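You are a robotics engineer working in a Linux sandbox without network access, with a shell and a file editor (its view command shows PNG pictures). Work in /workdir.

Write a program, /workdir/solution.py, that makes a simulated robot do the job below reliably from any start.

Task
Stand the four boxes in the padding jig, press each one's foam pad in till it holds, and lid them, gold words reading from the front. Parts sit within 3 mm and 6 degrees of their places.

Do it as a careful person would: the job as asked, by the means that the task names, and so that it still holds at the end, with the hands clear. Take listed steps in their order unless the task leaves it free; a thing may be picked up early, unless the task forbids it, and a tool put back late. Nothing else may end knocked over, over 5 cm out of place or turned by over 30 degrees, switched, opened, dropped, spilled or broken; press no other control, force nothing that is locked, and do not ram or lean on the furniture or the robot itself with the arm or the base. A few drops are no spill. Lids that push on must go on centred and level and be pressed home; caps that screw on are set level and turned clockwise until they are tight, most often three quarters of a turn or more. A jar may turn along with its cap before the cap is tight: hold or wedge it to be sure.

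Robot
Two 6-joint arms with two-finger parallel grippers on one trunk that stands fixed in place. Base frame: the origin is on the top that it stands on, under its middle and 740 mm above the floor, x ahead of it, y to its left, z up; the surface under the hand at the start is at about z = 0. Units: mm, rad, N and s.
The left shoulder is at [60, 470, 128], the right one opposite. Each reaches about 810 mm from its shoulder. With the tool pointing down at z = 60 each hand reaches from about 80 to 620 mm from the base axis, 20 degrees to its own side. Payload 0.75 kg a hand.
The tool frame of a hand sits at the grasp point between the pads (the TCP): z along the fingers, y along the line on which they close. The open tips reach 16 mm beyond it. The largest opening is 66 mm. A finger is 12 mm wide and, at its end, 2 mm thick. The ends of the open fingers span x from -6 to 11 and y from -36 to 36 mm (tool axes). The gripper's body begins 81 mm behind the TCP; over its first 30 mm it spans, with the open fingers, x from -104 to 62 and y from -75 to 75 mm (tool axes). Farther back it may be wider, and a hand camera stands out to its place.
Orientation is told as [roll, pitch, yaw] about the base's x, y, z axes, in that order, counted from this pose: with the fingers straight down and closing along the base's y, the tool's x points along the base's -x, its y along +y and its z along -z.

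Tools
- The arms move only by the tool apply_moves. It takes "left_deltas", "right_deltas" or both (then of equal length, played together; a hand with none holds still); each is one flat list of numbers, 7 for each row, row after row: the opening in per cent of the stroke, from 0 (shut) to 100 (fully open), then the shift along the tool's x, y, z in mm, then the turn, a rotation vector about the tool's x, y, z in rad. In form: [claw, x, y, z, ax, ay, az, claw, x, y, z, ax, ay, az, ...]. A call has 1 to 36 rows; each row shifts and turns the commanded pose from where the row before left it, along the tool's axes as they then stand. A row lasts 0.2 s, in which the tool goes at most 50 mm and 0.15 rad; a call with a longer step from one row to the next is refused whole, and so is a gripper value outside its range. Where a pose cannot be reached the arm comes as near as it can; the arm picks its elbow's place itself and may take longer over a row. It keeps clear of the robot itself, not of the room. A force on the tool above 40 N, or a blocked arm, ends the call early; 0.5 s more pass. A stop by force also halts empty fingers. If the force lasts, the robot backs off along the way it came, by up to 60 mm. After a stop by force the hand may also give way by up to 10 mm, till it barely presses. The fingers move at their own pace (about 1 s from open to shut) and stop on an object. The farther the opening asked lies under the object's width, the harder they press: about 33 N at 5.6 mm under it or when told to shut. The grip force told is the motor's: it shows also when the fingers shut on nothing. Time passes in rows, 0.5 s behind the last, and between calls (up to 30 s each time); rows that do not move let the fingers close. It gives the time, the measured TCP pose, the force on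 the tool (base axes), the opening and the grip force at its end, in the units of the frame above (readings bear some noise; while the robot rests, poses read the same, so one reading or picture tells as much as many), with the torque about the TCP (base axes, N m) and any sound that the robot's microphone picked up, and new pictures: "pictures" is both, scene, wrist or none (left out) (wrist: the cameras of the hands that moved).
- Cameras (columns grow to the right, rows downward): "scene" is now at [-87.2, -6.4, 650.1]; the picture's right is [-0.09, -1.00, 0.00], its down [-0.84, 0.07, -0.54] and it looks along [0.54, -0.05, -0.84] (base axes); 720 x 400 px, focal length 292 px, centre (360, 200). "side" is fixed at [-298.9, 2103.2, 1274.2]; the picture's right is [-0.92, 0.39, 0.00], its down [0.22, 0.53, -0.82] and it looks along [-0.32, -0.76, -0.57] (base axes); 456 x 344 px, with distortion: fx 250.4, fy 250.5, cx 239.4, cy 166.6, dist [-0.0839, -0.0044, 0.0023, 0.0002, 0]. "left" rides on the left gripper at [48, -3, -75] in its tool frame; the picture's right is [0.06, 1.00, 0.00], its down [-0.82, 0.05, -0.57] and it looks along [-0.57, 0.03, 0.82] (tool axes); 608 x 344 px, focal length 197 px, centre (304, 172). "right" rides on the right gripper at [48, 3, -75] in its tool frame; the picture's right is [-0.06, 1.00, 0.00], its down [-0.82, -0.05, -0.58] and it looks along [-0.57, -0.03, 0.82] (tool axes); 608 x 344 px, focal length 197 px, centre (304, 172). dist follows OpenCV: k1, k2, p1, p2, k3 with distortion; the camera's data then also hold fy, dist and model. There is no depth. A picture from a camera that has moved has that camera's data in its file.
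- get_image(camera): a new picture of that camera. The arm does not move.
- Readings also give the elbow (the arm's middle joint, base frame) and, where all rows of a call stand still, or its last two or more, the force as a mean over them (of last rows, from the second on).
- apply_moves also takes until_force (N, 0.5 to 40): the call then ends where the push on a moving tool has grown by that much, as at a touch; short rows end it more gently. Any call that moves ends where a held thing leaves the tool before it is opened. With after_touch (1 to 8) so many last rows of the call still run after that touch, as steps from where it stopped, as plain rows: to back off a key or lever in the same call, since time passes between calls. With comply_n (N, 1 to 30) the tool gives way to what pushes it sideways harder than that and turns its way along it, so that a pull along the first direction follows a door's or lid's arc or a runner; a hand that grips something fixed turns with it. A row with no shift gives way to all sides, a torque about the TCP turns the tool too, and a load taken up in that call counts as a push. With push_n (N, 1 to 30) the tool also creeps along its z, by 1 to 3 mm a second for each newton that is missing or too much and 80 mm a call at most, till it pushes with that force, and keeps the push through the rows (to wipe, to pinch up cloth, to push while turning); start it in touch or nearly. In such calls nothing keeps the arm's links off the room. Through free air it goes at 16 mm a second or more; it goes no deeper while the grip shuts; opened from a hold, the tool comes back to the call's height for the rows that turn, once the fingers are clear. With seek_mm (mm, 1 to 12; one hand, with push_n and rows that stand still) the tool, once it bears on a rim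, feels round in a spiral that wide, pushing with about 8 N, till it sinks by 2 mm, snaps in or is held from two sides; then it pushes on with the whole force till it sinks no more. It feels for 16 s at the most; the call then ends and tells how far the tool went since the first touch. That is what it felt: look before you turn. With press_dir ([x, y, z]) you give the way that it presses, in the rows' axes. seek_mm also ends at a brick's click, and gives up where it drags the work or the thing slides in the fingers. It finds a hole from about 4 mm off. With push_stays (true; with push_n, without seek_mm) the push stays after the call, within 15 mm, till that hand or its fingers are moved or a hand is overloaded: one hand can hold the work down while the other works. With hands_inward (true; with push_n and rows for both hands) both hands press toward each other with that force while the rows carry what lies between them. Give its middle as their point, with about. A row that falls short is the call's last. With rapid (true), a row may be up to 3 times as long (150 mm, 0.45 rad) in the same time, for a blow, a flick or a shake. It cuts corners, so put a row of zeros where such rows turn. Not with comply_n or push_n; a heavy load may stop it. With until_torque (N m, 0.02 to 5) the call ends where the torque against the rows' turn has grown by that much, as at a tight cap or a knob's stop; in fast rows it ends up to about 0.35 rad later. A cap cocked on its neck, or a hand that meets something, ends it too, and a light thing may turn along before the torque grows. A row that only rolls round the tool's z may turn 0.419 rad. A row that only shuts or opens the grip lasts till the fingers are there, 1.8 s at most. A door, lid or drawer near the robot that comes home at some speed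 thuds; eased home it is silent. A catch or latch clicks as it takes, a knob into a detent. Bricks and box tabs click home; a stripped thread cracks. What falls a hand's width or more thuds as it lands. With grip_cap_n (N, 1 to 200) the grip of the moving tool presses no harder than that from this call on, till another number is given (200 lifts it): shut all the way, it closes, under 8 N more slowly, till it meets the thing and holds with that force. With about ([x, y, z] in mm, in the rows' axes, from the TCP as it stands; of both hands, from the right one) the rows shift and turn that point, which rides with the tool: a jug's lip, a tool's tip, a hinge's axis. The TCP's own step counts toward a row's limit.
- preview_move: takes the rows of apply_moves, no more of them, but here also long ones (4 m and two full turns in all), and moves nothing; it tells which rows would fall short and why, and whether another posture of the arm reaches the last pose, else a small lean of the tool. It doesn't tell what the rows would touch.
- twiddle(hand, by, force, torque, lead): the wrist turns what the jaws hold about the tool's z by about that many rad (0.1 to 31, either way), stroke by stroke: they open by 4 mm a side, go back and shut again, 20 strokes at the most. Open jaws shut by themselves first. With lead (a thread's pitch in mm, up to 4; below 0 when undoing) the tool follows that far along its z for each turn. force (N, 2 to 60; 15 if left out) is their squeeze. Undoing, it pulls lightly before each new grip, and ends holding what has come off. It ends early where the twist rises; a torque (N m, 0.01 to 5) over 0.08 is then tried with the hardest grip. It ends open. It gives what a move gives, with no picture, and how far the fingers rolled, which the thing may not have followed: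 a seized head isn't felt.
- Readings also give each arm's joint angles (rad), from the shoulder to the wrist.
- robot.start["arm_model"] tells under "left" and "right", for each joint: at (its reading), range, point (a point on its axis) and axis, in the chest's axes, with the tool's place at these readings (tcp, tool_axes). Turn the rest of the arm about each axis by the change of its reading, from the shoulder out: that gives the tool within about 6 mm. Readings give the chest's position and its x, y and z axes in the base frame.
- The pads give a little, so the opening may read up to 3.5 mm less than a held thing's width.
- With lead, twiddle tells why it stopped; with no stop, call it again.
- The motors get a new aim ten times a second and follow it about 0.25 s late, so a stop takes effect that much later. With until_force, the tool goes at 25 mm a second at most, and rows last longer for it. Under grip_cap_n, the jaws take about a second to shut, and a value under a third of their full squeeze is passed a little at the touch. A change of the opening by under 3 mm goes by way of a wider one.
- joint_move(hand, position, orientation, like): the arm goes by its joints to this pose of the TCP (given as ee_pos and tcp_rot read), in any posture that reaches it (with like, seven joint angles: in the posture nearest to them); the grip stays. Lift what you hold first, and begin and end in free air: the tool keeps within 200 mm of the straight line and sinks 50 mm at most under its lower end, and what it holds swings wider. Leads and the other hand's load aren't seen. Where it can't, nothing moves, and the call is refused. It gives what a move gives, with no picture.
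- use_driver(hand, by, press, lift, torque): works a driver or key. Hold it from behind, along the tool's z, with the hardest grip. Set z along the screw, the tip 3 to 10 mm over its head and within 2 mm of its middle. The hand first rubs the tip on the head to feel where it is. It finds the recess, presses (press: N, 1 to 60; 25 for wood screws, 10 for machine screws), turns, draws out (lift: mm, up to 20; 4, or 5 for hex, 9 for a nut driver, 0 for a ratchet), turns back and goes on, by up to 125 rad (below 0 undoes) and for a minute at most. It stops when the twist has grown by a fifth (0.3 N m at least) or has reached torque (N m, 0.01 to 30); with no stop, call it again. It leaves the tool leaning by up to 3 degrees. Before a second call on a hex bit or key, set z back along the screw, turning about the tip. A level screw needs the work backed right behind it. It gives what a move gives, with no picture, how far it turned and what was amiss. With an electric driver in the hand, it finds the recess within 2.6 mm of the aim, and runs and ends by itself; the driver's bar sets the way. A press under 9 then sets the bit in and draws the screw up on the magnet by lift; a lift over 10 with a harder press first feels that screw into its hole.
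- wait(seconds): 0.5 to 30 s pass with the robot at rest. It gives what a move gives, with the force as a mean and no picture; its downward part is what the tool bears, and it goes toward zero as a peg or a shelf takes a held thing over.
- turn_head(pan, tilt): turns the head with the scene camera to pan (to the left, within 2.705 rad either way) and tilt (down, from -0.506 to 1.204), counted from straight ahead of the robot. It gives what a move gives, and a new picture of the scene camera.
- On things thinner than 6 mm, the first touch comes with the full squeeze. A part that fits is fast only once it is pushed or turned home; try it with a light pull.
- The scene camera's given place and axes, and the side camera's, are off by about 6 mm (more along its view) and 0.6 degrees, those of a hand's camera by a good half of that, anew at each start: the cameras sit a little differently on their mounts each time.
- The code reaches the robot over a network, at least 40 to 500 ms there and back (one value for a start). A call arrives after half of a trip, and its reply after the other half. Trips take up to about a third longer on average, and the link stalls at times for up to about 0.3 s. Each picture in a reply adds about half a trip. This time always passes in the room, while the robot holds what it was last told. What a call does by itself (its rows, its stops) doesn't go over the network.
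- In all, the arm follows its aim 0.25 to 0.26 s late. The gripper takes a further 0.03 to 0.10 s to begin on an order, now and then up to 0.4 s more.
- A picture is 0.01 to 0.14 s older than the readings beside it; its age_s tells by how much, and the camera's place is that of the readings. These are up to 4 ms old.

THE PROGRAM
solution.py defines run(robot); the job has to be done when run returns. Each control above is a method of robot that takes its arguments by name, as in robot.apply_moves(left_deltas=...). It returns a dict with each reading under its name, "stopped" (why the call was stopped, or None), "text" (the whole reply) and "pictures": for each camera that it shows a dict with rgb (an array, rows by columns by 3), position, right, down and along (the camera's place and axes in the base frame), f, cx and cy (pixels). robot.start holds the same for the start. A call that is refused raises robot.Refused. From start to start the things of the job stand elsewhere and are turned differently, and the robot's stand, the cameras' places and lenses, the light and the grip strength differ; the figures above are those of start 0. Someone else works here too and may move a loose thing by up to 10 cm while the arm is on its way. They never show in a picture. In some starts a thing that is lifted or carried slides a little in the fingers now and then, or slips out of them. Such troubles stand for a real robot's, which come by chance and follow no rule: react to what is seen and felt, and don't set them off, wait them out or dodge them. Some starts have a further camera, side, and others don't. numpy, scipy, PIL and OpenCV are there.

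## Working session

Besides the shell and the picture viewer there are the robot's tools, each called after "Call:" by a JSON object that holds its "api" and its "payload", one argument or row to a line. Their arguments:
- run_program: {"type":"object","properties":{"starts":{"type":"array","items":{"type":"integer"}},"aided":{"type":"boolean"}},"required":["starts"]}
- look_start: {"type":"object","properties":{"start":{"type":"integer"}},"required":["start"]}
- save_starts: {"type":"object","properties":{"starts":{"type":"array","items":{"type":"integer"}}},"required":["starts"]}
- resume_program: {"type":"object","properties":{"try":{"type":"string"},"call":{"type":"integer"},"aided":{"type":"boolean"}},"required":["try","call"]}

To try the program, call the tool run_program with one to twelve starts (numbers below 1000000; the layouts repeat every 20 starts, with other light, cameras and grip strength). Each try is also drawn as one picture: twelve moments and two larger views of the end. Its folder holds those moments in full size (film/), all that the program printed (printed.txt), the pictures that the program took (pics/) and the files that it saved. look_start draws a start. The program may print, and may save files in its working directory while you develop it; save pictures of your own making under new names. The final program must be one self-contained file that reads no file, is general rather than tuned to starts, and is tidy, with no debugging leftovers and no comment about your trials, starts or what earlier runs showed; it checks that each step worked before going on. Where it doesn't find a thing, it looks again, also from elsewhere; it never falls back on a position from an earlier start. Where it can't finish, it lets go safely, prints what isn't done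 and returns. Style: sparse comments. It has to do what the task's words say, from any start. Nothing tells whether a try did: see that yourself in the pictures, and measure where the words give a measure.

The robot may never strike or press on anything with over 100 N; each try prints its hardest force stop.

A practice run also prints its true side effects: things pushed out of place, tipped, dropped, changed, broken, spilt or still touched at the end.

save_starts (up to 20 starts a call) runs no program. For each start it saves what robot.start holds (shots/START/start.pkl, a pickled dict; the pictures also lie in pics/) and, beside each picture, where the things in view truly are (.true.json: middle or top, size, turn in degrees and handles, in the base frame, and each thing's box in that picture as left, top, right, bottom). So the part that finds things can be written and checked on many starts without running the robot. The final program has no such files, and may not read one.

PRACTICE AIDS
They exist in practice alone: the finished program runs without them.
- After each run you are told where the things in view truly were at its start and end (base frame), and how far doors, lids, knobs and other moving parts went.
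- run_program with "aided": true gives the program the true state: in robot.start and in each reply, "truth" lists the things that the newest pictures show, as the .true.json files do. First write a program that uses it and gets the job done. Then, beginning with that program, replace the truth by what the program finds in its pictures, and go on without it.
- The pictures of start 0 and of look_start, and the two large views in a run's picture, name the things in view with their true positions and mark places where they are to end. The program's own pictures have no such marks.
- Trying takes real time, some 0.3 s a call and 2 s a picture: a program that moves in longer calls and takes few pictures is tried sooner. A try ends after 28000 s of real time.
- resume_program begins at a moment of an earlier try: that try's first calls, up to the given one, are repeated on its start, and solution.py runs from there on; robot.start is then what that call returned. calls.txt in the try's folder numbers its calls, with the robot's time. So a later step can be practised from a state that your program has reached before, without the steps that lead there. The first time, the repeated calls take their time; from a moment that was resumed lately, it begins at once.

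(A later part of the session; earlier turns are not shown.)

```bash
cd /workdir; cat dev/p7_plan.py dev/p8_job.py
```

```text
# ---------------------------------------------------------------- planning

GRIP_DEPTH = {('ring', 'box'): 17, ('earring', 'box'): 13, ('ring', 'pad'): 7, ('earring', 'pad'): 6,
              ('ring', 'lid'): 13, ('earring', 'lid'): 10}
WIDEST_GRIP = 57
TILTS = (15, -15, 28, -28)


class Move:
    """A part's way from where it lies to a goal; grasp is the tool's pose in the part's frame."""

    def __init__(self, hand, part, grasp, opening, goal, score):
        self.hand, self.part, self.grasp, self.opening = hand, part, grasp, opening
        self.goal, self.score = goal, score


def closing_axes(part):
    return [(s * axis, width) for axis, width in zip(part.R.T, part.size) for s in (1, -1)
            if width < WIDEST_GRIP and abs(axis[2]) < 0.72 and abs(axis @ part.up) < 0.5]


def heading(axis):
    """The tool's yaw that closes the fingers along an axis."""
    return np.arctan2(axis[1], axis[0]) - np.pi / 2


def levelled(R):
    """The nearest way to lie flat, turned square to the bench."""
    k = np.argmax(abs(R[2]))
    down, ahead = np.eye(3)[k] * np.sign(R[2, k]), np.eye(3)[k - 1]
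    return np.array([ahead, np.cross(down, ahead), down])


def variants(part, pose):
    """The poses that are as good as the given one."""
    count = 1 if part.kind == 'lid' else 4 if part.key == ('ring', 'box') else 2
    return [pose @ frame(turn(Z * 2 * np.pi * i / count)) for i in range(count)]


class Planner(Bench):
    def grasps(self, part, tilts=(0,)):
        """For each side and tilt the freest grasp from above: its score, the grasp and the opening."""
        height = abs(part.up @ part.R) @ part.size
        deepest = GRIP_DEPTH[part.key] if part.upright else min(14, height - 6)
        depths = sorted({deepest, min(deepest, 8), 5 if part.astray else deepest}, reverse=True)
        found = []
        for (axis, width), tilt in product(closing_axes(part), tilts):
            ahead = np.cross(part.up, axis)
            R = np.c_[ahead, axis, -part.up] @ turn(-Y * tilt * DEG)
            reach = abs(ahead @ part.R) @ part.half - (7 if part.astray else 12)
            best = -np.inf, None, None
            for along, depth, (play, side) in product(
                    (0, 0.5, -0.5, 1, -1), depths, ((7, 0), (5, 2), (5, -2), (5, 3.3), (5, -3.3), (3, 0), (2, 0))):
                opening = min(STROKE, width + 2 * play)
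                tip = part.p + part.up * (height / 2 - depth) + ahead * (along * reach + 2 - 0.15 * tilt)
                T = frame(R, tip) @ frame(p=(-4, side, -TIP))
                cost = 1.5 * abs(along) + 0.1 * (deepest - depth) + 1.7 * np.arccos(min(1, -R[2, 2]))
                if 4 - cost > best[0]:
                    shut = self.clearance(carry(T, finger_points(width) - side * Y), [part]) if part.astray else 6
                    score = min(self.clearance(carry(T, finger_points(opening))), 2 * shut - 4, 4) - cost
                    best = max(best, (score, inv(part.pose) @ T, opening), key=lambda option: option[0])
            found.append(best)
        return found

    def comfort(self, hand, pose, part, lift=62):
        """Below 0 where the hand can't work at a pose; up to 2 where it has room to spare."""
        body = carry(pose, BODY)
        room = min(self.clearance(body, [part]), body[:, 2].min() - 8) - 4
        if room < 0 or np.linalg.norm(pose[:2, 3] - 200 * pose[:2, 2] - hand.shoulder[:2]) > 590:
            return -1
        ease = min(hand.ease(pose), hand.ease(shifted(pose, rising(pose) * lift)))
        return -1 if ease < 0 else min(ease / 0.25, 1) + min(room / 20, 1)

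    def moves(self, part, goals, hands=None, grasps=None):
        """The ways to take a part from above and to put it at one of the goals, the best first."""
        if grasps is None:
            return self.moves(part, goals, hands, self.grasps(part)) or self.moves(
                part, goals, hands, self.grasps(part, TILTS))
        found = []
        for (score, grasp, opening), hand in product(grasps, hands or self.hands):
            start = 0 if part.held else self.comfort(hand, part.pose @ grasp, part)
            if start < 0 or score < -1.5:
                continue
            for goal in goals:
                end = goal @ inv(squared(inv(grasp)))
                there = self.comfort(hand, end, part, 95 - end[2, 3]) if end[2, 2] < -0.75 else -1
                if there >= 0:
                    outward = unit(goal[:2, 3] - self.jig.p[:2]) @ end[:2, 0]
                    found.append(Move(hand, part, grasp, opening, goal, score + start + there + 0.5 * outward))
        return sorted(found, key=lambda move: -move.score)

    def spots(self, part, hands, near):
        """Free places on the bench that the hands reach, the best first."""
        grid = np.array([(x, y, 5.0) for x in range(110, 420, 10) for y in range(-330, 331, 10)])
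        room = np.min([other.distance(grid) for other in self.things if other is not part], 0)
        merit = np.minimum(room, 85) - 0.04 * np.linalg.norm(grid - near, axis=1) - 0.25 * abs(grid[:, 0] - 230).clip(60)
        for hand in hands:
            reach = np.linalg.norm(grid[:, :2] - hand.shoulder[:2], axis=1)
            merit -= 0.3 * abs(reach - 380).clip(110) + 1e3 * ((reach > 560) | (reach < 200))
        for _ in range(10):
            best = merit.argmax()
            if merit[best] > -500:
                yield grid[best]
            merit[np.linalg.norm(grid - grid[best], axis=1) < 35] = -np.inf

    def fits(self, part, pose, tool):
        """Whether a part and the open fingers round it have room at a pose."""
        points = np.vstack([carry(pose, part.edges[::4, :3]), carry(tool, finger_points(STROKE))])
        return self.clearance(points, [part]) > 7

    def in_reach(self, hand, part):
        for tilts in [(0, *TILTS)] if part.astray else [(0,), TILTS]:
            grasps = [(score, grasp, opening) for score, grasp, opening in self.grasps(part, tilts)
                      if score > -1.5 and self.comfort(hand, part.pose @ grasp, part) >= 0]
            if grasps:
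                return grasps
        return []

    def shunts(self, part, hands, near, away=False):
        """Moves of the first hand that put a part on a free place which all the hands reach."""
        grasps = [(0, inv(hands[0].grip), STROKE)] if part.held else self.in_reach(hands[0], part)
        level = levelled(part.R)
        for spot, yaw in product(self.spots(part, hands, near), (0, 2, 1, 3, 0.5, 2.5, 1.5, 3.5)) if grasps else ():
            pose = lying(part, turn(Z * yaw * np.pi / 2) @ level, spot)
            if not away or abs(spot[1]) > 160:
                moves = self.moves(part, [pose], hands[:1], grasps)
                yield from [move for move in moves if self.fits(part, pose, pose @ move.grasp)][:1]

    def relay(self, part, goals):
        """A move after which the part can go on, or else one that makes room for that."""
        start = part.pose
        far, near = sorted(self.hands, key=lambda hand: -np.linalg.norm(goals[0][:3, 3] - hand.shoulder))
        for hands in ([near], [far, near]) if part.upright else ([near], [far]):
            for move in self.shunts(part, hands, part.p):
                part.pose = move.goal
                goes_on = self.moves(part, goals, [near]) if part.upright else self.turn_over(part)
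                part.pose = start
                if goes_on or part.astray:
                    return move
        for other in sorted(self.loose, key=lambda other: np.linalg.norm(other.p - (150, 0, 0))):
            for hand in self.hands if other is not part and abs(other.p[1]) < 160 else ():
                for move in self.shunts(other, [hand], other.p, away=True):
                    return move
        raise Trouble(f'found no way to move the {part}', part)

    def turning_grasps(self, part):
        """Grasps for a quarter turn toward upright: grasp, opening, the turn's axis and how far to turn."""
        up = part.R[:, 2]
        if abs(up[2]) < 0.5 and abs(np.cross(up, Z) @ part.R) @ part.size > WIDEST_GRIP:
            for score, grasp, opening in self.grasps(part):
                if abs(grasp[2, 1]) > 0.9 and score > 0:
                    balance = np.arctan2(part.size[2], abs(part.R[2]) @ part.size)
                    yield grasp, opening, unit(np.cross(up, Z)), balance + 20 * DEG
            return
        for (first, last), (axis, width), rise, back in product(
                ((-30, 60), (-30, 52), (-30, 45), (45, -30)), closing_axes(part), (0, 0.55), (10, 15)):
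            about = -axis * np.sign(last - first)
            if abs(up[2]) > 0.5 or np.cross(about, up)[2] > 0.8:
                R, rising = downward(heading(axis), first * DEG), np.cross(Z, about)
                length, height = (abs(d @ part.R) @ part.half for d in (rising, Z))
                T = frame(R, part.p + rising * rise * length - back * R[:, 2] - 3 * R[:, 0])
                opening = min(STROKE, width + 16)
                fingers = carry(T, finger_points(opening))
                balance = np.arctan2(length, height * (1 - 0.3 * part.mouth * up[2]))
                if (abs(last - first) * DEG > balance + 0.1 and fingers[:, 2].min() > 3
                        and self.clearance(fingers) > 3):
                    yield inv(part.pose) @ T, opening, about, abs(last - first) * DEG

    def turn_over(self, part):
        """A move that sets a part down past its balance, and the pose that it then settles in."""
        best = None
        for grasp, opening, about, angle in self.turning_grasps(part):
            for hand in self.hands:
                start = self.comfort(hand, part.pose @ grasp, part)
                for spot, yaw in product(list(self.spots(part, [hand], part.p))[:4], range(8)) if start >= 0 else ():
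                    swing = turn(Z * yaw * np.pi / 4)
                    goal = lying(part, swing @ turn(about * angle) @ part.R, spot)
                    rest = swing @ turn(about * np.pi / 2) @ part.R
                    corners = CORNERS * part.half
                    edge = corners[np.argsort(carry(goal, corners)[:, 2])[:2]].mean(0)
                    rest = lying(part, rest, carry(goal, edge) - rest @ edge)
                    tool = goal @ grasp
                    if carry(tool, finger_points(STROKE))[:, 2].min() > 3 and self.fits(part, rest, tool):
                        there = self.comfort(hand, tool, part)
                        score = start + there - 0.1 * min(yaw, 8 - yaw)
                        if there >= 0 and (best is None or score > best[0].score):
                            best = Move(hand, part, grasp, opening, goal, score), rest
                        if best and best[0].score > 3.2:
                            return best
        return best


# ---------------------------------------------------------------- handling

SQUEEZE = {'box': 14, 'lid': 14, 'pad': 8}
TOLERANCE = {'box': 1.0, 'lid': 0.6, 'pad': 0.8}
ENTERED = {'box': 5.0, 'lid': 3.5, 'pad': 2.5}
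HOVER = 4.5
RETRY_OFFSETS = [(0, 0), (0, 0), (0.9, 0), (-0.9, 0), (0, 0.9), (0, -0.9)]


class Worker(Planner):
    """The handling of single parts."""

    def above(self, part, grasp, height):
        """The grasp's pose, raised till the fingertips are that high over the part and its neighbours."""
        pose = part.pose @ grasp
        tips = carry(pose, finger_points(STROKE, (0,)))
        top = max(other.corners()[:, 2].max() - 4 * (other is not part) for other in self.things
                  if other is part or other.distance(tips).min() < 14)
        return shifted(pose, rising(pose) * (top + height - tips[:, 2].min()) / rising(pose)[2])

    def nearest_hand(self, place):
        return min(self.hands, key=lambda hand: np.linalg.norm(hand.shoulder - place))

    def look_round(self, place):
        """Looks at a place from up to three sides."""
        hand, count = self.nearest_hand(place), 0
        ahead = np.arctan2(*(place - hand.shoulder)[1::-1])
        hand.opening = STROKE
        for angle in (60, 0, -60, 30, -30, 100, -100):
            R = downward(ahead + angle * DEG, 20 * DEG)
            pose = frame(R, np.r_[place[:2] + 40 * unit(R[:2, 0]), 150])
            if count < 3 and self.comfort(hand, pose, None, 0) >= 0:
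                count += 1
                self.travel(hand, pose, pictures='wrist')
                yield self.look(hand) or hand.view()

    def sight(self, hand, part):
        view = self.look(hand)
        if view is None or part.found < (0.4 if part.astray else 0.5 if part.held else 0.6):
            raise Trouble(f'the {part} is not where it was', part)
        return view

    def inspect(self, part, goals):
        """Takes a close look at a part, and at the way its top is turned."""
        ways = self.moves(part, goals) if part.upright else []
        looks = [(move.score, move.hand, move.grasp) for move in ways[:1]] or [
            (self.comfort(hand, part.pose @ grasp, part) + hand.ease(part.pose @ grasp), hand, grasp)
            for hand in self.hands for _, grasp, _ in self.in_reach(hand, part)]
        if not looks:
            raise Trouble(f'the {part} is out of reach', part)
        _, hand, grasp = max(looks, key=lambda look: look[0])
        hand.opening = STROKE
        self.travel(hand, self.above(part, grasp, 42), pictures='wrist')
        view = self.sight(hand, part)
        if part.kind != 'box' and part.upright:
            fit, pose = read_marks(view, part)
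            print(f'marks {part} {fit:.2f}')  # dev
            part.pose = pose if fit > 0.35 else part.pose @ frame(turn(Y * np.pi))
        part.checked = True

    def pick(self, move):
        hand, part = move.hand, move.part
        hand.opening = move.opening
        if np.linalg.norm(gap(hand.pose, self.above(part, move.grasp, 42)) * (1, 1, 1, 60, 60, 60)) > 25:
            self.travel(hand, self.above(part, move.grasp, 42), pictures='wrist')
            self.sight(hand, part)
        room = self.clearance(carry(part.pose @ move.grasp, finger_points(move.opening)))
        self.line_up(hand, lambda: self.above(part, move.grasp, 9), np.clip(0.4 * room, 0.7, 1.8), part)
        up = rising(part.pose @ move.grasp)
        drop = gap(part.pose @ move.grasp, hand.pose)[:3] @ up - 0.5
        if not hand.shift(-drop * up, int(drop / 6) + 1, until_force=12):
            raise Trouble(f'the fingers met something at the {part}', part)
        hand.set_opening(0, SQUEEZE[part.kind])
        hand.take(part, squared(inv(hand.pose) @ part.pose))
        hand.lift(max(24, drop), pictures='wrist')
        self.look(hand)

    def line_up(self, hand, goal, tolerance, part):
        """Brings the tool to goal(), which changes with what is seen of the part."""
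        def miss():
            off = gap(hand.pose, goal())
            return max(np.linalg.norm(off[:2]), np.linalg.norm(off[3:]) * 45, abs(off[2]) / 4)

        for limit in tolerance * np.array([1, 1.2, 1.5, 2]):
            for repeat in range(5):
                hand.approach(goal())
                if miss() < limit * (0.85 + 0.1 * repeat):
                    break
            self.sight(hand, part)
            if miss() < 1.25 * limit:
                return
        if miss() > 3:
            raise Trouble(f'the {hand.side} hand could not be lined up')

    def set_down(self, move, rest):
        """Puts the load on the bench; it comes to lie at rest."""
        hand, part = move.hand, move.part
        self.travel(hand, shifted(move.goal, 16 * Z) @ inv(hand.grip), pictures='wrist')
        self.look(hand)
        off = (part.p - move.goal[:3, 3]) * (1, 1, 0)
        hand.shift(-Z * (part.corners()[:, 2].min() + 2), 5, until_force=7)
        hand.let_go()
        hand.set_opening(STROKE, 5)
        part.pose = shifted(rest, off)
        if abs(hand.pose[2, 1]) > 0.3:
            hand.shift(-25 * unit(hand.pose[:3, 2] * (1, 1, 0)), 3)
        hand.lift(30)

    def fetch(self, part, goal):
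        """Rights a part, hands it across if need be, and picks it up for its goal."""
        for _ in range(8):
            goals = variants(part, goal)
            if not part.checked and not part.astray:
                self.inspect(part, goals)
            if part.upright and not part.astray:
                moves = self.moves(part, goals)
                if moves:
                    move = moves[self.setbacks // 2 % len(moves)]
                    self.pick(move)
                    return move
            turns = not part.upright and not part.astray and self.turn_over(part)
            move, rest = turns or (self.relay(part, goals), None)
            self.pick(move)
            self.set_down(move, move.goal if rest is None else rest)
            part.checked &= rest is None
        raise Trouble(f'could not take up the {part}')

    def seat(self, pocket):
        style, x, y = pocket
        height = self.jig.half[2] - POCKET_DEPTH + SIZES[style, 'box'][2] / 2
        return self.jig.pose @ frame(p=(x, y, height))

    def home(self, part, pocket):
        """Where a part is to end."""
        if part.kind == 'box':
            return self.seat(pocket)
        box = self.filled[pocket, 'box']
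        rise = box.half[2] - part.half[2]
        return box.pose @ frame(p=Z * (WALL + (rise if part.kind == 'lid' else -rise)))

    def depth(self, part, pocket):
        """How far a part has entered its pocket or its box, or come down over it."""
        host = self.jig if part.kind == 'box' else self.filled[pocket, 'box']
        return host.p[2] + host.half[2] - np.sort(part.corners()[:, 2])[3]

    def settle(self, part, pocket):
        part.pose, part.slack, part.astray = self.home(part, pocket), 2.0, False
        self.loose.remove(part)
        self.filled[pocket, part.kind] = part

    def peek(self, hand, hover, host):
        """Holds the load beside its place, so that the camera sees past it."""
        back = -unit(hover[:3, 0] * (1, 1, 0)) * (host is not self.jig)
        for distance in (30, 18, 0):
            pose = shifted(hover, 14 * Z + distance * back)
            if self.comfort(hand, pose, hand.load, 20) >= 0:
                break
        host.slack = 1.0
        self.travel(hand, pose, pictures='wrist')
        self.sight(hand, hand.load)
        if host is not self.jig and host.shown > 40 and host.found < 0.3:
            raise Trouble(f'the {host} has left its pocket', host)

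    def insert(self, move, pocket):
        """Lowers a box into its pocket, a pad into its box or a lid over it, and lets go."""
        hand, part = move.hand, move.part
        twist = inv(self.home(part, pocket)) @ move.goal
        host = self.filled.get((pocket, 'box'), self.jig)
        mouth = host.p[2] + host.half[2]
        for offset in RETRY_OFFSETS:
            def hover():
                pose = self.home(part, pocket) @ twist
                return shifted(pose, (*offset, mouth + HOVER + part.half[2] - pose[2, 3])) @ inv(hand.grip)

            self.peek(hand, hover(), host)
            self.line_up(hand, hover, TOLERANCE[part.kind], part)
            print('lined', part, gap(hover(), hand.pose))  # dev
            drop = part.p[2] - self.home(part, pocket)[2, 3] + (part.kind == 'box')
            if part.kind == 'pad':
                drop = min(drop, carry(hand.pose, finger_points(hand.width))[:, 2].min() - mouth - 2)
            hand.shift(-Z * drop, int(drop / 2.5) + 1, until_force=7, pictures='wrist')
            self.sight(hand, part)
            print('in', part, gap(self.home(part, pocket) @ twist, part.pose), 'depth', self.depth(part, pocket))  # dev
            if self.depth(part, pocket) > ENTERED[part.kind]:
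                self.settle(hand.let_go(), pocket)
                hand.set_opening(abs(hand.grip[1, :3]) @ part.size + 11)
                hand.lift(26)
                return
            hand.lift(12)
        raise Trouble(f'the {part} would not go in')

    def press(self, hand, point, height, force, yaw):
        """Presses the shut fingertips from a height toward a point; tells how far above it they stop."""
        poses = [frame(downward(yaw + a * np.pi / 2, tilt * DEG), (*point[:2], height)) @ frame(p=(-4, 0, -TIP))
                 for tilt in (0, 14, -14) for a in (0, 2, 1, -1)]
        pose = next((pose for pose in poses if self.comfort(hand, pose, None, 25) >= 0), poses[0])
        if np.linalg.norm(hand.seen_from[:3, 3] - pose[:3, 3]) > 70:
            self.travel(hand, shifted(pose, 14 * Z), pictures='wrist')
            self.look(hand)
        self.travel(hand, shifted(pose, 12 * Z))
        hand.set_opening(0, 10)
        hand.approach(pose)
        drop = hand.pose[2, 3] - pose[2, 3] + height - point[2] + force / 1.4
        hand.shift(-Z * drop, int(drop / 3.5), until_force=force)
        proud = carry(hand.pose, (4, 0, TIP))[2] - point[2]
        hand.lift(height - point[2] + 12)
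        return proud

    def press_home(self, hand, part, pocket):
        box = self.filled[pocket, 'box']
        height = box.p[2] + box.half[2] + (9 if part.kind == 'pad' else 16)
        for force, along in ((11, 0), (16, 1), (16, -1), (22, 0)):
            point = carry(part.pose, (0, along * (part.half[1] - 14), part.half[2]))
            proud = self.press(hand, point, height, force, heading(hand.pose[:3, 1]))
            print('pressed', part, proud, hand.heard)  # dev
            if proud < 3.5 and (part.kind == 'lid' or 'snap' in hand.heard):
                return
        if proud > 3.5:
            raise Trouble(f'the {part} does not go home', part)

    def tuck(self, part):
        """Presses on the high edge of a part that is wedged where the fingers can't get round it."""
        a, b = sorted(part.corners(), key=lambda corner: -corner[2])[:2]
        point = 0.42 * (a + b) + 0.16 * part.p
        hand = self.nearest_hand(point)
        self.press(hand, point - 16 * Z, a[2] + 8, 14 + 3 * min(self.setbacks, 4), heading(b - a))

    def check(self, hand, part, pocket):
        """Looks whether a part that has been let go sits in its place."""
        hand.opening = STROKE
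        self.filled[pocket, 'box'].slack = 1.0
        if np.linalg.norm(hand.pose[:3, 3] - part.p) > 120:
            next(self.look_round(part.p), None)
        else:
            rise = max(0, part.p[2] + part.half[2] + 45 - hand.pose[2, 3])
            hand.play([shifted(hand.command, Z * rise)] * 3, grip_cap_n=200, pictures='wrist')
            self.look(hand)
        off = gap(self.home(part, pocket), part.pose)
        print('check', part, part.found, part.shown, off)  # dev
        if part.kind != 'pad' and (part.found < 0.55 or np.linalg.norm(off[:2]) > 3.5):
            raise Trouble(f'the {part} does not sit in its place', part)
```

```bash
cd /workdir; cat dev/p9_run.py; cat dev/harness.py; cat dev/full.py; cat lg.sh lk.sh
```

```text
# ---------------------------------------------------------------- the job

PATIENCE = 9
MOST_STEPS = 50


class Job(Worker):
    def steps(self):
        pockets = sorted(POCKETS, key=lambda pocket: (pocket[0] != 'ring', self.seat(pocket)[1, 3]))
        return [(pocket, kind) for kind in ('box', 'pad', 'lid') for pocket in pockets
                if (pocket, kind) not in self.filled]

    def landed_in(self, part):
        """The pocket at which a dropped part has come to lie as if it had been put there."""
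        for pocket, kind in self.steps():
            if part.key == (pocket[0], kind) and kind == self.steps()[0][1] and part.upright:
                home = carry(self.home(part, pocket), CORNERS * part.half)
                apart = np.linalg.norm(part.corners()[:, None, :2] - home[:, :2], axis=2).min(1)
                if apart.max() < 5.5 and self.depth(part, pocket) > ENTERED[kind]:
                    return pocket
        return None

    def step(self):
        """Brings one more part into its place."""
        pocket, kind = self.steps()[0]
        parts = sorted((part for part in self.loose if part.key == (pocket[0], kind)),
                       key=lambda part: (not part.astray, part.p[1]))
        if not parts:
            raise Trouble(f'no {pocket[0]} {kind} was found')
        part = parts[0 if parts[0].astray else self.setbacks // 3 % len(parts)]
        landed = self.landed_in(part)
        if landed:
            pocket, hand = landed, self.nearest_hand(part.p)
            self.settle(part, pocket)
        elif part.astray and not any(self.in_reach(hand, part) for hand in self.hands):
            self.tuck(part)
            raise Trouble(f'the {part} was wedged', part)
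        else:
            move = self.fetch(part, self.home(part, pocket))
            hand = move.hand
            self.insert(move, pocket)
        try:
            if kind != 'box':
                self.press_home(hand, part, pocket)
            self.check(hand, part, pocket)
        except Trouble:
            del self.filled[pocket, kind]
            raise
        finally:
            hand.heard = ''
        print(f'The {part} is in its place.')

    def withdraw(self, hand):
        """Puts down what the hand holds and takes the hand out of the way."""
        if hand.load:
            hand.lift(15)
            move = next(self.shunts(hand.load, [hand], hand.load.p), None)
            if move:
                self.set_down(move, move.goal)
            else:
                hand.shift(-Z * hand.load.corners()[:, 2].min(), 12, until_force=7)
                hand.let_go()
        if not hand.parked:
            hand.set_opening(min(hand.width + 12, STROKE) if hand.width > 1 else 0)
            if not hand.lift(np.clip(125 - hand.pose[2, 3], 0, 90)) or hand.ease(hand.pose) < 0:
                hand.draw_in()
            hand.opening = STROKE
            self.park(hand)

    def hunt(self, key, overview, last_seen):
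        """Seeks a part that may lie anyhow, where the head's camera shows colour that isn't explained."""
        grid = np.array(list(product(range(90, 480, 8), range(-440, 441, 8), [25])), float)
        merit = Surplus(overview, self.things, self.leaflet).near(grid, Part(*key, np.eye(4)).colour)
        merit -= 0.002 * np.linalg.norm((grid - last_seen)[:, :2], axis=1).clip(0, 200)
        for _ in range(2):
            place = grid[merit.argmax()]
            merit[np.linalg.norm(grid - place, axis=1) < 70] = -np.inf
            views = list(self.look_round(place))
            if len(views) > 1:
                part = find_stray(key, [Surplus(view, self.things, self.leaflet) for view in views], self.things, place)
                print('stray', part, part.p, part.R[2], part.score, part.found)  # dev
                if part.score > 350 and part.found > 0.55:
                    if part.up[2] > np.cos(4 * DEG) and part.corners()[:, 2].min() < 3:
                        level = turn(np.cross(part.up, Z)) @ part.R
                        part.pose, part.astray = lying(part, level, part.p), False
                    self.loose.append(part)
                    return

    def review(self):
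        """Looks over the jig; strikes off and returns what no longer sits in it."""
        tops = {pocket: (pocket, kind) for kind in ('box', 'lid') for pocket in POCKETS
                if self.filled.get((pocket, kind)) in self.placed}
        gone = []
        for side in (-1, 1):
            due = {step: self.filled[step] for pocket, step in tops.items() if pocket[1] * side > 0}
            for _ in self.look_round(carry(self.jig.pose, (45 * side, 0, 0))) if due else ():
                due = {step: part for step, part in due.items() if part.found < 0.55 or part.shown < 25}
                if not due:
                    break
            gone += [self.filled.pop(step) for step in due]
        return gone

    def take_stock(self, doubted):
        """Finds out afresh where everything is."""
        for hand in self.hands:
            if hand.camera is None:
                hand.set_opening(STROKE, pictures='wrist')
                if not hand.calibrate():
                    self.park(hand)
                    hand.calibrate()
            self.withdraw(hand)
            if hand.camera is None:
                raise Trouble(f'the {hand.side} fingers were not seen')
        overview = self.survey()
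        for hand in self.hands[::-1]:
            if hand.seen_from is None or self.setbacks % 3 == 2:
                self.get_bearings(hand)
        last_seen = doubted.p if doubted else self.jig.p
        if doubted and self.setbacks > 1:
            self.loose = [part for part in self.loose if np.linalg.norm(part.p - last_seen) > 20]
        for key in self.lacking(self.loose):
            self.hunt(key, overview, last_seen)
        if doubted in self.placed or self.setbacks % 3 == 0 < self.setbacks:
            for part in self.review():
                self.hunt(part.key, overview, part.p)

    def work(self):
        unsure, doubted = True, None
        for _ in range(MOST_STEPS):
            try:
                if unsure:
                    self.take_stock(doubted)
                unsure, doubted = False, None
                if self.steps():
                    self.step()
                    self.setbacks = 0
                if not self.steps():
                    for part in self.review():
                        raise Trouble(f'the {part} is no longer in its place', part)
                    return
            except (Trouble, self.robot.Refused, ValueError, cv2.error) as trouble:
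                print(f'Trouble: {trouble}.')
                unsure, doubted = True, getattr(trouble, 'part', None) or doubted
                self.setbacks += 1
                if self.setbacks > PATIENCE:
                    return

    def finish(self):
        for hand in self.hands * 2:
            with suppress(Trouble, self.robot.Refused):
                self.withdraw(hand)
        undone = [f'{pocket[0]} {kind}' for kind in ('box', 'pad', 'lid') for pocket in POCKETS
                  if (pocket, kind) not in self.filled]
        print('Not in place: ' + ', '.join(undone) + '.' if undone else 'All four boxes are padded and lidded.')


def run(robot):
    job = Job(robot)
    job.work()
    job.finish()
import sys,pickle,os,traceback,time
sys.path.insert(0,'/workdir/dev')
import sol
from sol import *
np.set_printoptions(precision=2,suppress=True,linewidth=200)
import builtins
def print(*a,**k):
    if os.path.basename(os.path.dirname(os.getcwd()))=='runs' or QUIET[0]:
        with open('log.txt','a') as f: builtins.print(*a,file=f,**k)
    else: builtins.print(*a,**k)
QUIET=[False]
sol.print=print
class Spy:
    def __init__(s,robot): QUIET[0]=True; s.r=robot; s.start=robot.start; s.Refused=robot.Refused; s.n=0; s.truth=None
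    def __getattr__(s,name):
        if name.startswith('__'): raise AttributeError(name)
        f=getattr(s.r,name)
        def g(**k):
            r=f(**k); s.n+=1
            if r.get('truth'): s.truth=r['truth']
            extra={a:b for a,b in r.items() if a not in KNOWN and not a.startswith('stopped') and not a.startswith(('left_','right_')) and 'joints allow' not in a}
            o={a:b for a,b in k.items() if not a.endswith('deltas') and a not in('pictures','like','position','orientation')}
            h='left' if 'left_deltas' in k or k.get('hand')=='left' else 'right'
            if name=='apply_moves' and (o or extra or r['stopped']):
                print(f'  #{s.n}',h,o,'pos',r[h+'_ee_pos'],'F',r[h+'_ft_force'],'w',r[h+'_gripper_width'],r[h+'_grip_force'],'STOP '+str(r['stopped']) if r['stopped'] else '',extra or '')
            elif extra and name!='preview_move': print(f'  #{s.n}',name,extra)
            return r
        return g
KNOWN={'stopped','text','t','chest position','chest axes','head pan, tilt','truth','pictures'}
def draw(view,parts,s=1.5):
    im=cv2.resize(np.clip(view.rgb[...,::-1],0,255).astype('u1'),None,fx=s,fy=s,interpolation=cv2.INTER_CUBIC)
    for p in parts:
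        o=Outline(view,p,parts)
        for uv,c in zip(o.uv,o.crease):
            cv2.circle(im,tuple(((uv*s-.5)*16).astype(int)),10,(255,255,0) if p.held else (0,255,0),-1,cv2.LINE_AA,4)
    return im
LAST={}
_fit=sol.fit_edges
def fit(view,parts,*a,**k):
    _fit(view,parts,*a,**k); LAST['view'],LAST['parts']=view,parts
sol.fit_edges=fit
_look=sol.Bench.look
def look(self,hand,*a,**k):
    n=self.robot.n; p0=hand.pose
    if hand.picture is None: hand.fresh_picture(); n=self.robot.n
    if os.environ.get('KEEP','1')=='1': save(self,f'look{n:03d}',True)
    v=_look(self,hand,*a,**k); g=gap(p0,hand.pose)
    txt=' '.join(f'{p.style[:1]}{p.kind}{"*" if p.held else ""}:{p.found:.2f}/{p.shown:.0f}' for p in self.things if p.shown>8)
    print(f'  look#{n} {hand.side[0]} {"" if v else "UNSURE"} at {hand.pose[:3,3]} d {g[:3]} {g[3:]/DEG} | {txt}'+(f' | grip {hand.grip[:3,3]} {turn_of(square(hand.grip))/DEG}' if hand.load else ''))
    im=draw(LAST['view'],LAST['parts']); cv2.putText(im,str(n),(5,500),0,.8,(0,255,255),2); cv2.imwrite(f'look{n:03d}.jpg',im)
    return v
def square(T):
    R=T[:3,:3]; return R@np.round(R).T if abs(abs(np.linalg.det(np.round(R)))-1)<.1 else R
sol.Bench.look=look
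def save(job,name,pic=False):
    r=job.robot; keep=[(h.reply,h.picture) for h in job.hands]
    job.robot=None; job.n=r.n
    for h in job.hands:
        h.robot=None; h.reply={}
        if not pic: h.picture=None
    pickle.dump(job,open(name+'.pkl','wb'))
    job.robot=r
    for h,(a,b) in zip(job.hands,keep): h.robot=r; h.reply,h.picture=a,b
    if not pic: print('saved',name,'at call',r.n)
def load(path,spy):
    job=pickle.load(open(path,'rb')); job.robot=spy
    if spy: spy.n=job.n
    for h in job.hands: h.robot=spy
    return job
def truth(job,name):
    return [(t['centre'],t['yaw'],t['tilt']) for t in job.robot.truth or [] if t['name']==name]
_step=sol.Job.step
STOP=[12]
class Done(BaseException): pass
def step(self):
    if len(self.filled)>=STOP[0]: raise Done
    before=set(self.filled); print('STEP',self.steps()[0],'call',self.robot.n)
    try: _step(self)
    except Trouble: raise
    except Exception: print(traceback.format_exc()); raise
    for k in set(self.filled)-before:
        p=self.filled[k]; print('TRUTH',truth(self,f'{p.style} {"box lid" if p.kind=="lid" else p.kind}'),'mine',p.p)
    save(self,f's{len(self.filled)}')
sol.Job.step=step
_stock=sol.Job.take_stock
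def stock(self,doubted):
    if RESUMED[0]: RESUMED[0]=False; return
    try: _stock(self,doubted)
    except Trouble: raise
    except Exception: print(traceback.format_exc()); raise
    print('  loose',' '.join(f'{p}{p.p.round()}{"" if p.upright else "!"}{"~" if p.astray else ""}' for p in self.loose))
    save(self,f'k{self.robot.n}')
sol.Job.take_stock=stock
RESUMED=[False]
_stray=sol.find_stray
SPY=[None]
def stray(key,surpluses,known,place):
    t=time.time(); p=_stray(key,surpluses,known,place)
    if SPY[0]:
        n=SPY[0].n; views=[s.view for s in surpluses]
        pickle.dump((key,views,known,place,SPY[0].job.leaflet,SPY[0].truth),open(f'stray{n:03d}.pkl','wb'))
        p.held=True; cv2.imwrite(f'stray{n:03d}.jpg',np.hstack([draw(v,known+[p],1) for v in views])); p.held=False
        print(f'  stray#{n} took {time.time()-t:.1f}','TRUTH',[(t['centre'],t['yaw'],t['tilt']) for t in SPY[0].truth or [] if np.linalg.norm(np.subtract(t['centre'],p.p))<30 and t['name'].split()[-1]==p.kind])
    return p
sol.find_stray=stray
DROPS={}
RNG=np.random.default_rng(1)
_approach=sol.Hand.approach
def approach(self,goal,via=(),**k):
    job=SPY[0].job if SPY[0] else None
    todo=DROPS.get(len(job.filled)) if job else None
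    if todo and self.load and job.jig.distance(goal[None,:3,3]*(1,1,0))[0]<30:
        d=todo[0]
        if d[0]>0: d[0]-=1
        else:
            todo.pop(0); _approach(self,nudged(goal,np.r_[d[1:4],0,0,d[4]*DEG]),via); print('DROP',d,self.load.p)
            part=self.let_go(); self.set_opening(STROKE); raise Trouble('test drop',part)
    return _approach(self,goal,via,**k)
sol.Hand.approach=approach
def drive(job):
    SPY[0]=job.robot; job.robot.job=job
    try: job.work(); job.finish()
    except Done: pass
    except Exception: print(traceback.format_exc())
    print('END',len(job.filled),'call',job.robot.n)
def resume(robot,path,edit=None):
    job=load(path,Spy(robot)); RESUMED[0]=True
    job.setbacks=0
    for p in job.things:
        q=Part(p.style,p.kind,p.pose)
        for a,b in q.__dict__.items(): p.__dict__.setdefault(a,b)
    if edit: edit(job)
    drive(job)
_look0=_look

_lift=sol.Hand.lift
def lift(self,height,**k):
    a=self.pose; q=self.q; r=_lift(self,height,**k)
    print('  lift',self.side[0],round(height),'moved',gap(a,self.pose)[:3],'dq',((self.q-q)*1000).round(),'lag',(np.linalg.solve(self.chain.forward(self.q)[1],gap(self.command,self.read))*1000).round(),(self.lag*1000).round())
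    return r
sol.Hand.lift=lift
def whole(robot):
    drive(Job(Spy(robot)))
import sys; sys.path.insert(0,'/workdir/dev')
from harness import whole as run
#!/bin/bash
# usage: lg.sh run-prefix [regex to keep]
for d in /workdir/runs/$1*; do echo "== $(basename $d)"; grep -E "${2:-STEP|TROUB|^lined|^in |pressed|check|END|Error|Trace|File|loose}" $d/log.txt | sed 's/ \+/ /g; s/the force on the tool changed.*line/force/; s/np.float64//g' | sed -E 's/([0-9]\.[0-9][0-9])[0-9]+/\1/g' | cut -c1-${3:-200}; done
#!/bin/bash
# usage: lk.sh run cols scale n...
r=$(ls -d /workdir/runs/$1* | head -1); c=$2; s=$3; shift 3; f=""
for n in "$@"; do f="$f $r/look$(printf %03d $n).jpg"; done
cd /workdir; rm -f view/a.png; python3 mont.py $c $s $f
```

Call:
{"api": "run_program", "payload": {
  "starts": [30,41]
}}

```text
start 30: the program ran to its end; ended at 1408 s after 482 calls; force stops 0; side effects: none; picture: runs/028_start30/film.png
truly, at the start (base frame, mm): ring box middle [160.0, 104.0, 17.0], turned 66.0 degrees; ring box lid middle [185.0, -203.0, 10.0], turned -62.0 degrees; ring box middle [323.0, 414.0, 17.0], turned -112.0 degrees; ring box lid middle [222.0, -289.0, 10.0], turned -7.0 degrees; earring box middle [410.0, 201.0, 14.0], turned -128.0 degrees; earring box lid middle [363.0, -206.0, 8.0], turned -98.0 degrees; earring box middle [450.0, 366.0, 25.0], turned 94.0 degrees; earring box lid middle [438.0, -333.0, 8.0], turned -117.0 degrees; ring pad middle [243.0, 280.0, 9.0], turned -111.0 degrees; ring pad middle [252.0, -83.0, 9.0], turned -98.0 degrees; earring pad middle [290.0, 197.0, 8.0], turned -74.0 degrees; earring pad middle [389.0, -104.0, 8.0], turned -100.0 degrees; leaflet middle [592.0, 33.0, 133.0], turned -96.0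 degrees; clamp frame middle [334.0, 538.0, 16.0], turned 0.0 degrees; frame rest middle [334.0, 538.0, 6.0], turned -90.0 degrees
truly, at the end (base frame, mm): ring box middle [269.0, -4.0, 26.0], turned 90.0 degrees; ring box lid middle [268.0, 85.0, 35.0], turned -90.0 degrees; ring box middle [268.0, 85.0, 26.0], turned 90.0 degrees; ring box lid middle [268.0, -5.0, 35.0], turned -90.0 degrees; earring box middle [361.0, -4.0, 23.0], turned 89.0 degrees; earring box lid middle [361.0, 85.0, 31.0], turned -90.0 degrees; earring box middle [361.0, 85.0, 23.0], turned -90.0 degrees; earring box lid middle [361.0, -5.0, 31.0], turned -91.0 degrees; earring pad middle [361.0, -4.0, 19.0], turned 89.0 degrees; clamp frame middle [334.0, 538.0, 16.0], turned 0.0 degrees; frame rest middle [334.0, 538.0, 6.0], turned -90.0 degrees; long divider middle [249.0, -633.0, 19.0], turned 0.0 degrees; spacer middle [249.0, 630.0, 11.0], turned -86.0 degrees; short divider middle [249.0, -665.0, 19.0], turned 0.0 degrees; thumb nut middle [319.0, 625.0, 7.0], turned 90.0 degrees; divider holder middle [249.0, -665.0, 8.0], turned -90.0 degrees
The ring box is in its place.
The ring box is in its place.
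Trouble: the earring box is not where it was.
The earring box is in its place.
Trouble: the earring box is not where it was.
The earring box is in its place.
Trouble: the ring pad is not where it was.
Trouble: the ring pad is not where it was.
Trouble: the ring pad is not where it was.
The ring pad is in its place.
Trouble: the ring pad is not where it was.
The ring pad is in its place.
The earring pad is in its place.
The earring pad is in its place.
The ring lid is in its place.
Trouble: the ring lid slipped out of the fingers.
Trouble: the ring lid is not where it was.
Trouble: the ring lid is not where it was.
The ring lid is in its place.
The earring lid is in its place.
The earring lid is in its place.
All four boxes are padded and lidded.

start 41: the program ran to its end; ended at 909 s after 329 calls; force stops 0; side effects: none; picture: runs/028_start41/film.png
truly, at the start (base frame, mm): ring box middle [168.0, 62.0, 17.0], turned -131.0 degrees; ring box lid middle [207.0, -287.0, 10.0], turned -89.0 degrees; ring box middle [255.0, 298.0, 17.0], turned -98.0 degrees; ring box lid middle [227.0, -434.0, 10.0], turned -25.0 degrees; earring box middle [446.0, 53.0, 14.0], turned -127.0 degrees; earring box lid middle [405.0, -320.0, 8.0], turned -87.0 degrees; earring box middle [386.0, 265.0, 25.0], turned 93.0 degrees; earring box lid middle [377.0, -412.0, 8.0], turned 84.0 degrees; ring pad middle [249.0, 154.0, 9.0], turned -108.0 degrees; ring pad middle [284.0, -204.0, 9.0], turned 50.0 degrees; earring pad middle [374.0, 155.0, 8.0], turned -87.0 degrees; earring pad middle [427.0, -205.0, 8.0], turned -130.0 degrees; leaflet middle [619.0, -172.0, 133.0], turned -88.0 degrees; clamp frame middle [334.0, 438.0, 16.0], turned 0.0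 degrees; frame rest middle [334.0, 438.0, 6.0], turned -90.0 degrees
truly, at the end (base frame, mm): ring box middle [269.0, -105.0, 26.0], turned -90.0 degrees; ring box lid middle [268.0, -15.0, 35.0], turned -90.0 degrees; ring box middle [268.0, -15.0, 26.0], turned 90.0 degrees; ring box lid middle [268.0, -105.0, 35.0], turned -90.0 degrees; earring box middle [360.0, -106.0, 23.0], turned -90.0 degrees; earring box lid middle [362.0, -15.0, 31.0], turned -90.0 degrees; earring box middle [361.0, -16.0, 23.0], turned 90.0 degrees; earring box lid middle [360.0, -106.0, 31.0], turned -90.0 degrees; ring pad middle [268.0, -15.0, 20.0], turned -90.0 degrees; ring pad middle [269.0, -105.0, 20.0], turned -90.0 degrees; earring pad middle [361.0, -16.0, 19.0], turned 90.0 degrees; earring pad middle [360.0, -106.0, 19.0], turned -90.0 degrees; spacer middle [249.0, 530.0, 11.0], turned -86.0 degrees; clamp frame middle [334.0, 438.0, 16.0], turned 0.0 degrees; frame rest middle [334.0, 438.0, 6.0], turned -90.0 degrees; thumb nut middle [319.0, 525.0, 7.0], turned 90.0 degrees
The ring box is in its place.
The ring box is in its place.
The earring box is in its place.
Trouble: the earring box is not where it was.
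Trouble: the earring box is not where it was.
The earring box is in its place.
Trouble: the ring pad is not where it was.
The ring pad is in its place.
The ring pad is in its place.
The earring pad is in its place.
The earring pad is in its place.
The ring lid is in its place.
The ring lid is in its place.
The earring lid is in its place.
The earring lid is in its place.
All four boxes are padded and lidded.
```

View /workdir/runs/028_start30/film.png

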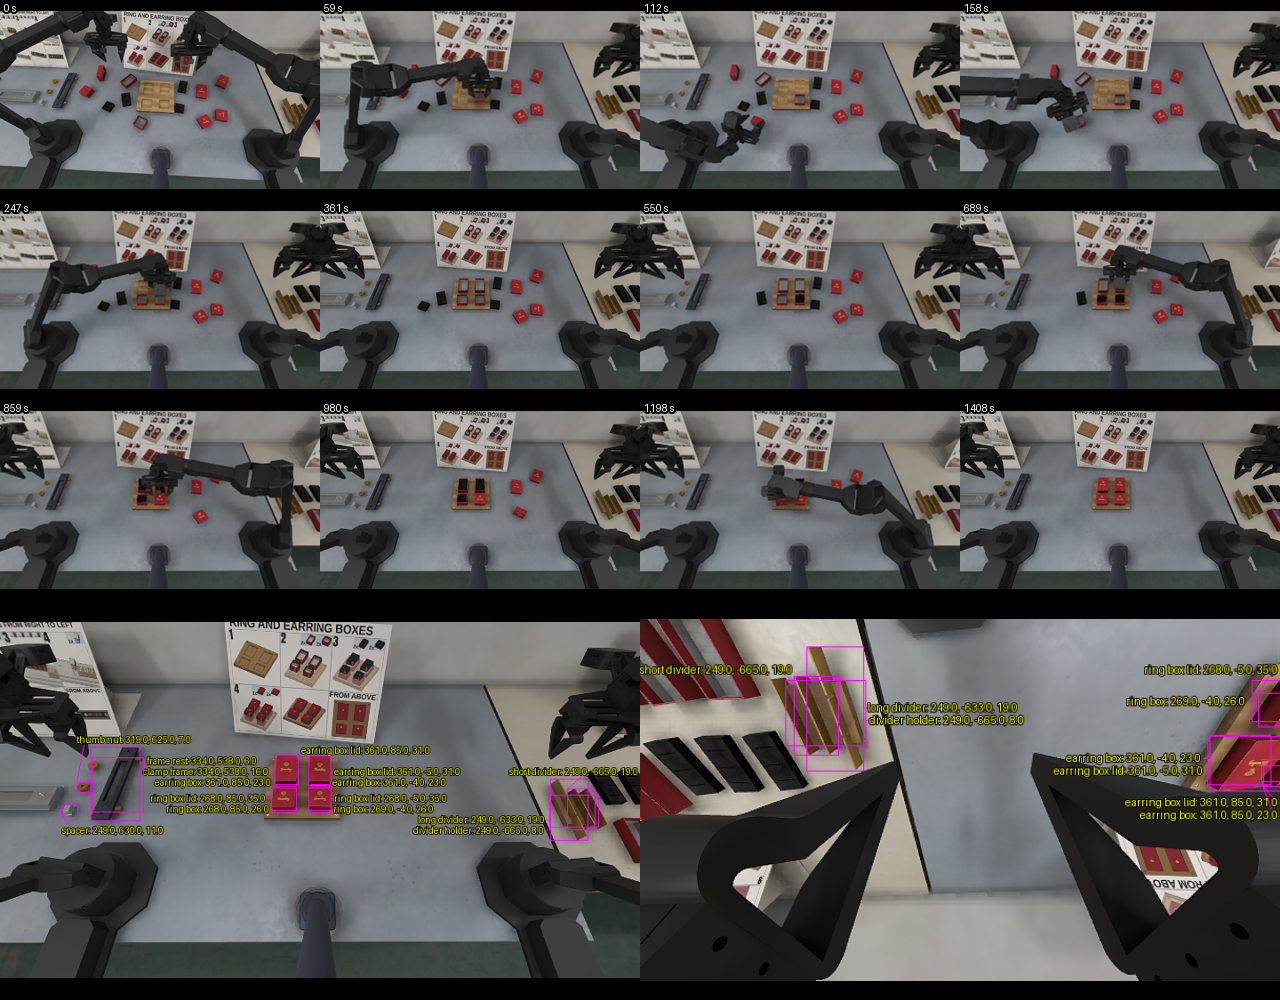

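```bash
cd /workdir; ls runs/028_start30 runs/028_start30/pics | head -40; head -30 runs/028_start30/calls.txt | cut -c1-200; ls runs/028_start30/pics | wc -l
```

```text
runs/028_start30:
calls.txt
film
film.png
pics
printed.txt
solution.py

runs/028_start30/pics:
000_left.json
000_left.png
000_right.json
000_right.png
000_scene.json
000_scene.png
000_side.json
000_side.png
001_left.json
001_left.png
007_right.json
007_right.png
013_scene.json
013_scene.png
014_right.json
014_right.png
018_left.json
018_left.png
019_left.json
019_left.png
022_left.json
022_left.png
026_left.json
026_left.png
027_left.json
027_left.png
033_left.json
033_left.png
034_left.json
034_left.png
038_left.json
1 0.9 s apply_moves
2 2.1 s apply_moves
3 3.6 s apply_moves
4 4.6 s joint_move
5 9.2 s apply_moves
6 10.2 s apply_moves
7 11.4 s apply_moves
8 12.9 s apply_moves
9 13.9 s joint_move
10 18.9 s apply_moves
11 20.2 s turn_head
12 30.8 s apply_moves
13 36.7 s apply_moves
14 41.1 s apply_moves
15 45.4 s apply_moves
16 48.6 s apply_moves
17 49.6 s apply_moves
18 51.5 s apply_moves
19 53.5 s apply_moves
20 55.1 s apply_moves
21 59.0 s apply_moves
22 61.9 s apply_moves
23 64.5 s apply_moves
24 67.1 s apply_moves
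25 68.0 s apply_moves
26 70.2 s apply_moves
27 72.0 s apply_moves
28 73.6 s apply_moves
29 75.0 s apply_moves
30 80.5 s apply_moves
388
```

```bash
cd /workdir; ls runs/028_start30/pics/*.png | xargs -n1 basename | sed 's/.png//' | tr '\n' ' '; echo; grep -n turn_head runs/028_start30/calls.txt; cat mont.py
```

```text
000_left 000_right 000_scene 000_side 001_left 007_right 013_scene 014_right 018_left 019_left 022_left 026_left 027_left 033_left 034_left 038_left 039_left 041_left 046_left 050_left 051_left 058_left 060_left 063_left 067_left 070_left 078_left 080_left 084_left 085_left 092_left 093_left 096_left 097_left 102_scene 103_left 106_left 109_left 110_left 115_left 116_left 120_left 121_left 124_left 127_left 128_left 134_left 139_scene 140_left 142_left 145_left 147_left 150_left 151_left 155_left 158_right 163_scene 164_right 168_scene 169_right 171_left 174_right 175_right 176_right 177_right 182_scene 183_right 184_right 185_right 188_left 189_left 190_left 191_left 193_left 197_left 199_left 202_left 203_left 212_left 214_left 219_scene 220_left 222_left 225_left 226_left 232_left 234_left 236_left 239_left 240_left 249_left 252_right 254_right 257_right 260_right 263_right 265_right 267_right 269_right 270_right 273_right 280_right 282_right 283_right 291_right 296_left 297_left 300_left 303_left 304_left 306_left 308_left 309_left 318_left 322_right 323_right 326_right 329_right 330_right 333_right 334_right 342_right 345_right 346_right 348_right 351_right 352_right 357_scene 358_right 359_right 361_right 364_right 365_right 369_right 370_right 373_right 376_right 377_right 382_right 386_scene 387_right 389_left 391_right 395_scene 396_right 397_right 398_right 400_left 401_left 403_right 404_right 407_right 410_right 411_right 416_right 417_right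 419_right 422_right 423_right 427_right 428_right 431_right 434_right 435_right 441_right 443_right 446_right 447_right 451_right 452_right 461_right 463_right 464_right 466_right 469_right 470_right 473_right 479_right 480_right 488_right 491_right 493_right 496_right 497_right 503_left 506_left 509_left 510_left 516_left 521_left 522_left 530_left 532_left 533_left 
11:11 20.2 s turn_head
77:77 209.1 s turn_head
108:108 297.9 s turn_head
129:129 361.0 s turn_head
134:134 380.2 s turn_head
146:146 438.0 s turn_head
179:179 551.2 s turn_head
309:309 898.0 s turn_head
337:337 979.7 s turn_head
346:346 1021.3 s turn_head
import sys,cv2,numpy as np
def mont(ims,cols=2,out='view/a.png',scale=1.0):
    ims=[cv2.resize(i,None,fx=scale,fy=scale,interpolation=cv2.INTER_CUBIC) if scale!=1 else i for i in ims]
    H=max(i.shape[0] for i in ims);W=max(i.shape[1] for i in ims)
    rows=(len(ims)+cols-1)//cols
    M=np.zeros((rows*H,cols*W,3),np.uint8)
    for k,i in enumerate(ims): M[k//cols*H:k//cols*H+i.shape[0],k%cols*W:k%cols*W+i.shape[1]]=i
    cv2.imwrite('/workdir/'+out,M)
if __name__=='__main__':
    cols=int(sys.argv[1]); sc=float(sys.argv[2])
    mont([cv2.imread(f) for f in sys.argv[3:]],cols,scale=sc)
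```

```bash
cd /workdir; P=runs/028_start30/pics; python3 mont.py 3 0.8 $P/097_left.png $P/134_left.png $P/158_right.png $P/164_right.png $P/168_scene.png $P/169_right.png $P/171_left.png $P/174_right.png $P/177_right.png $P/214_left.png $P/382_right.png $P/391_right.png
```

```text
(no output)
```

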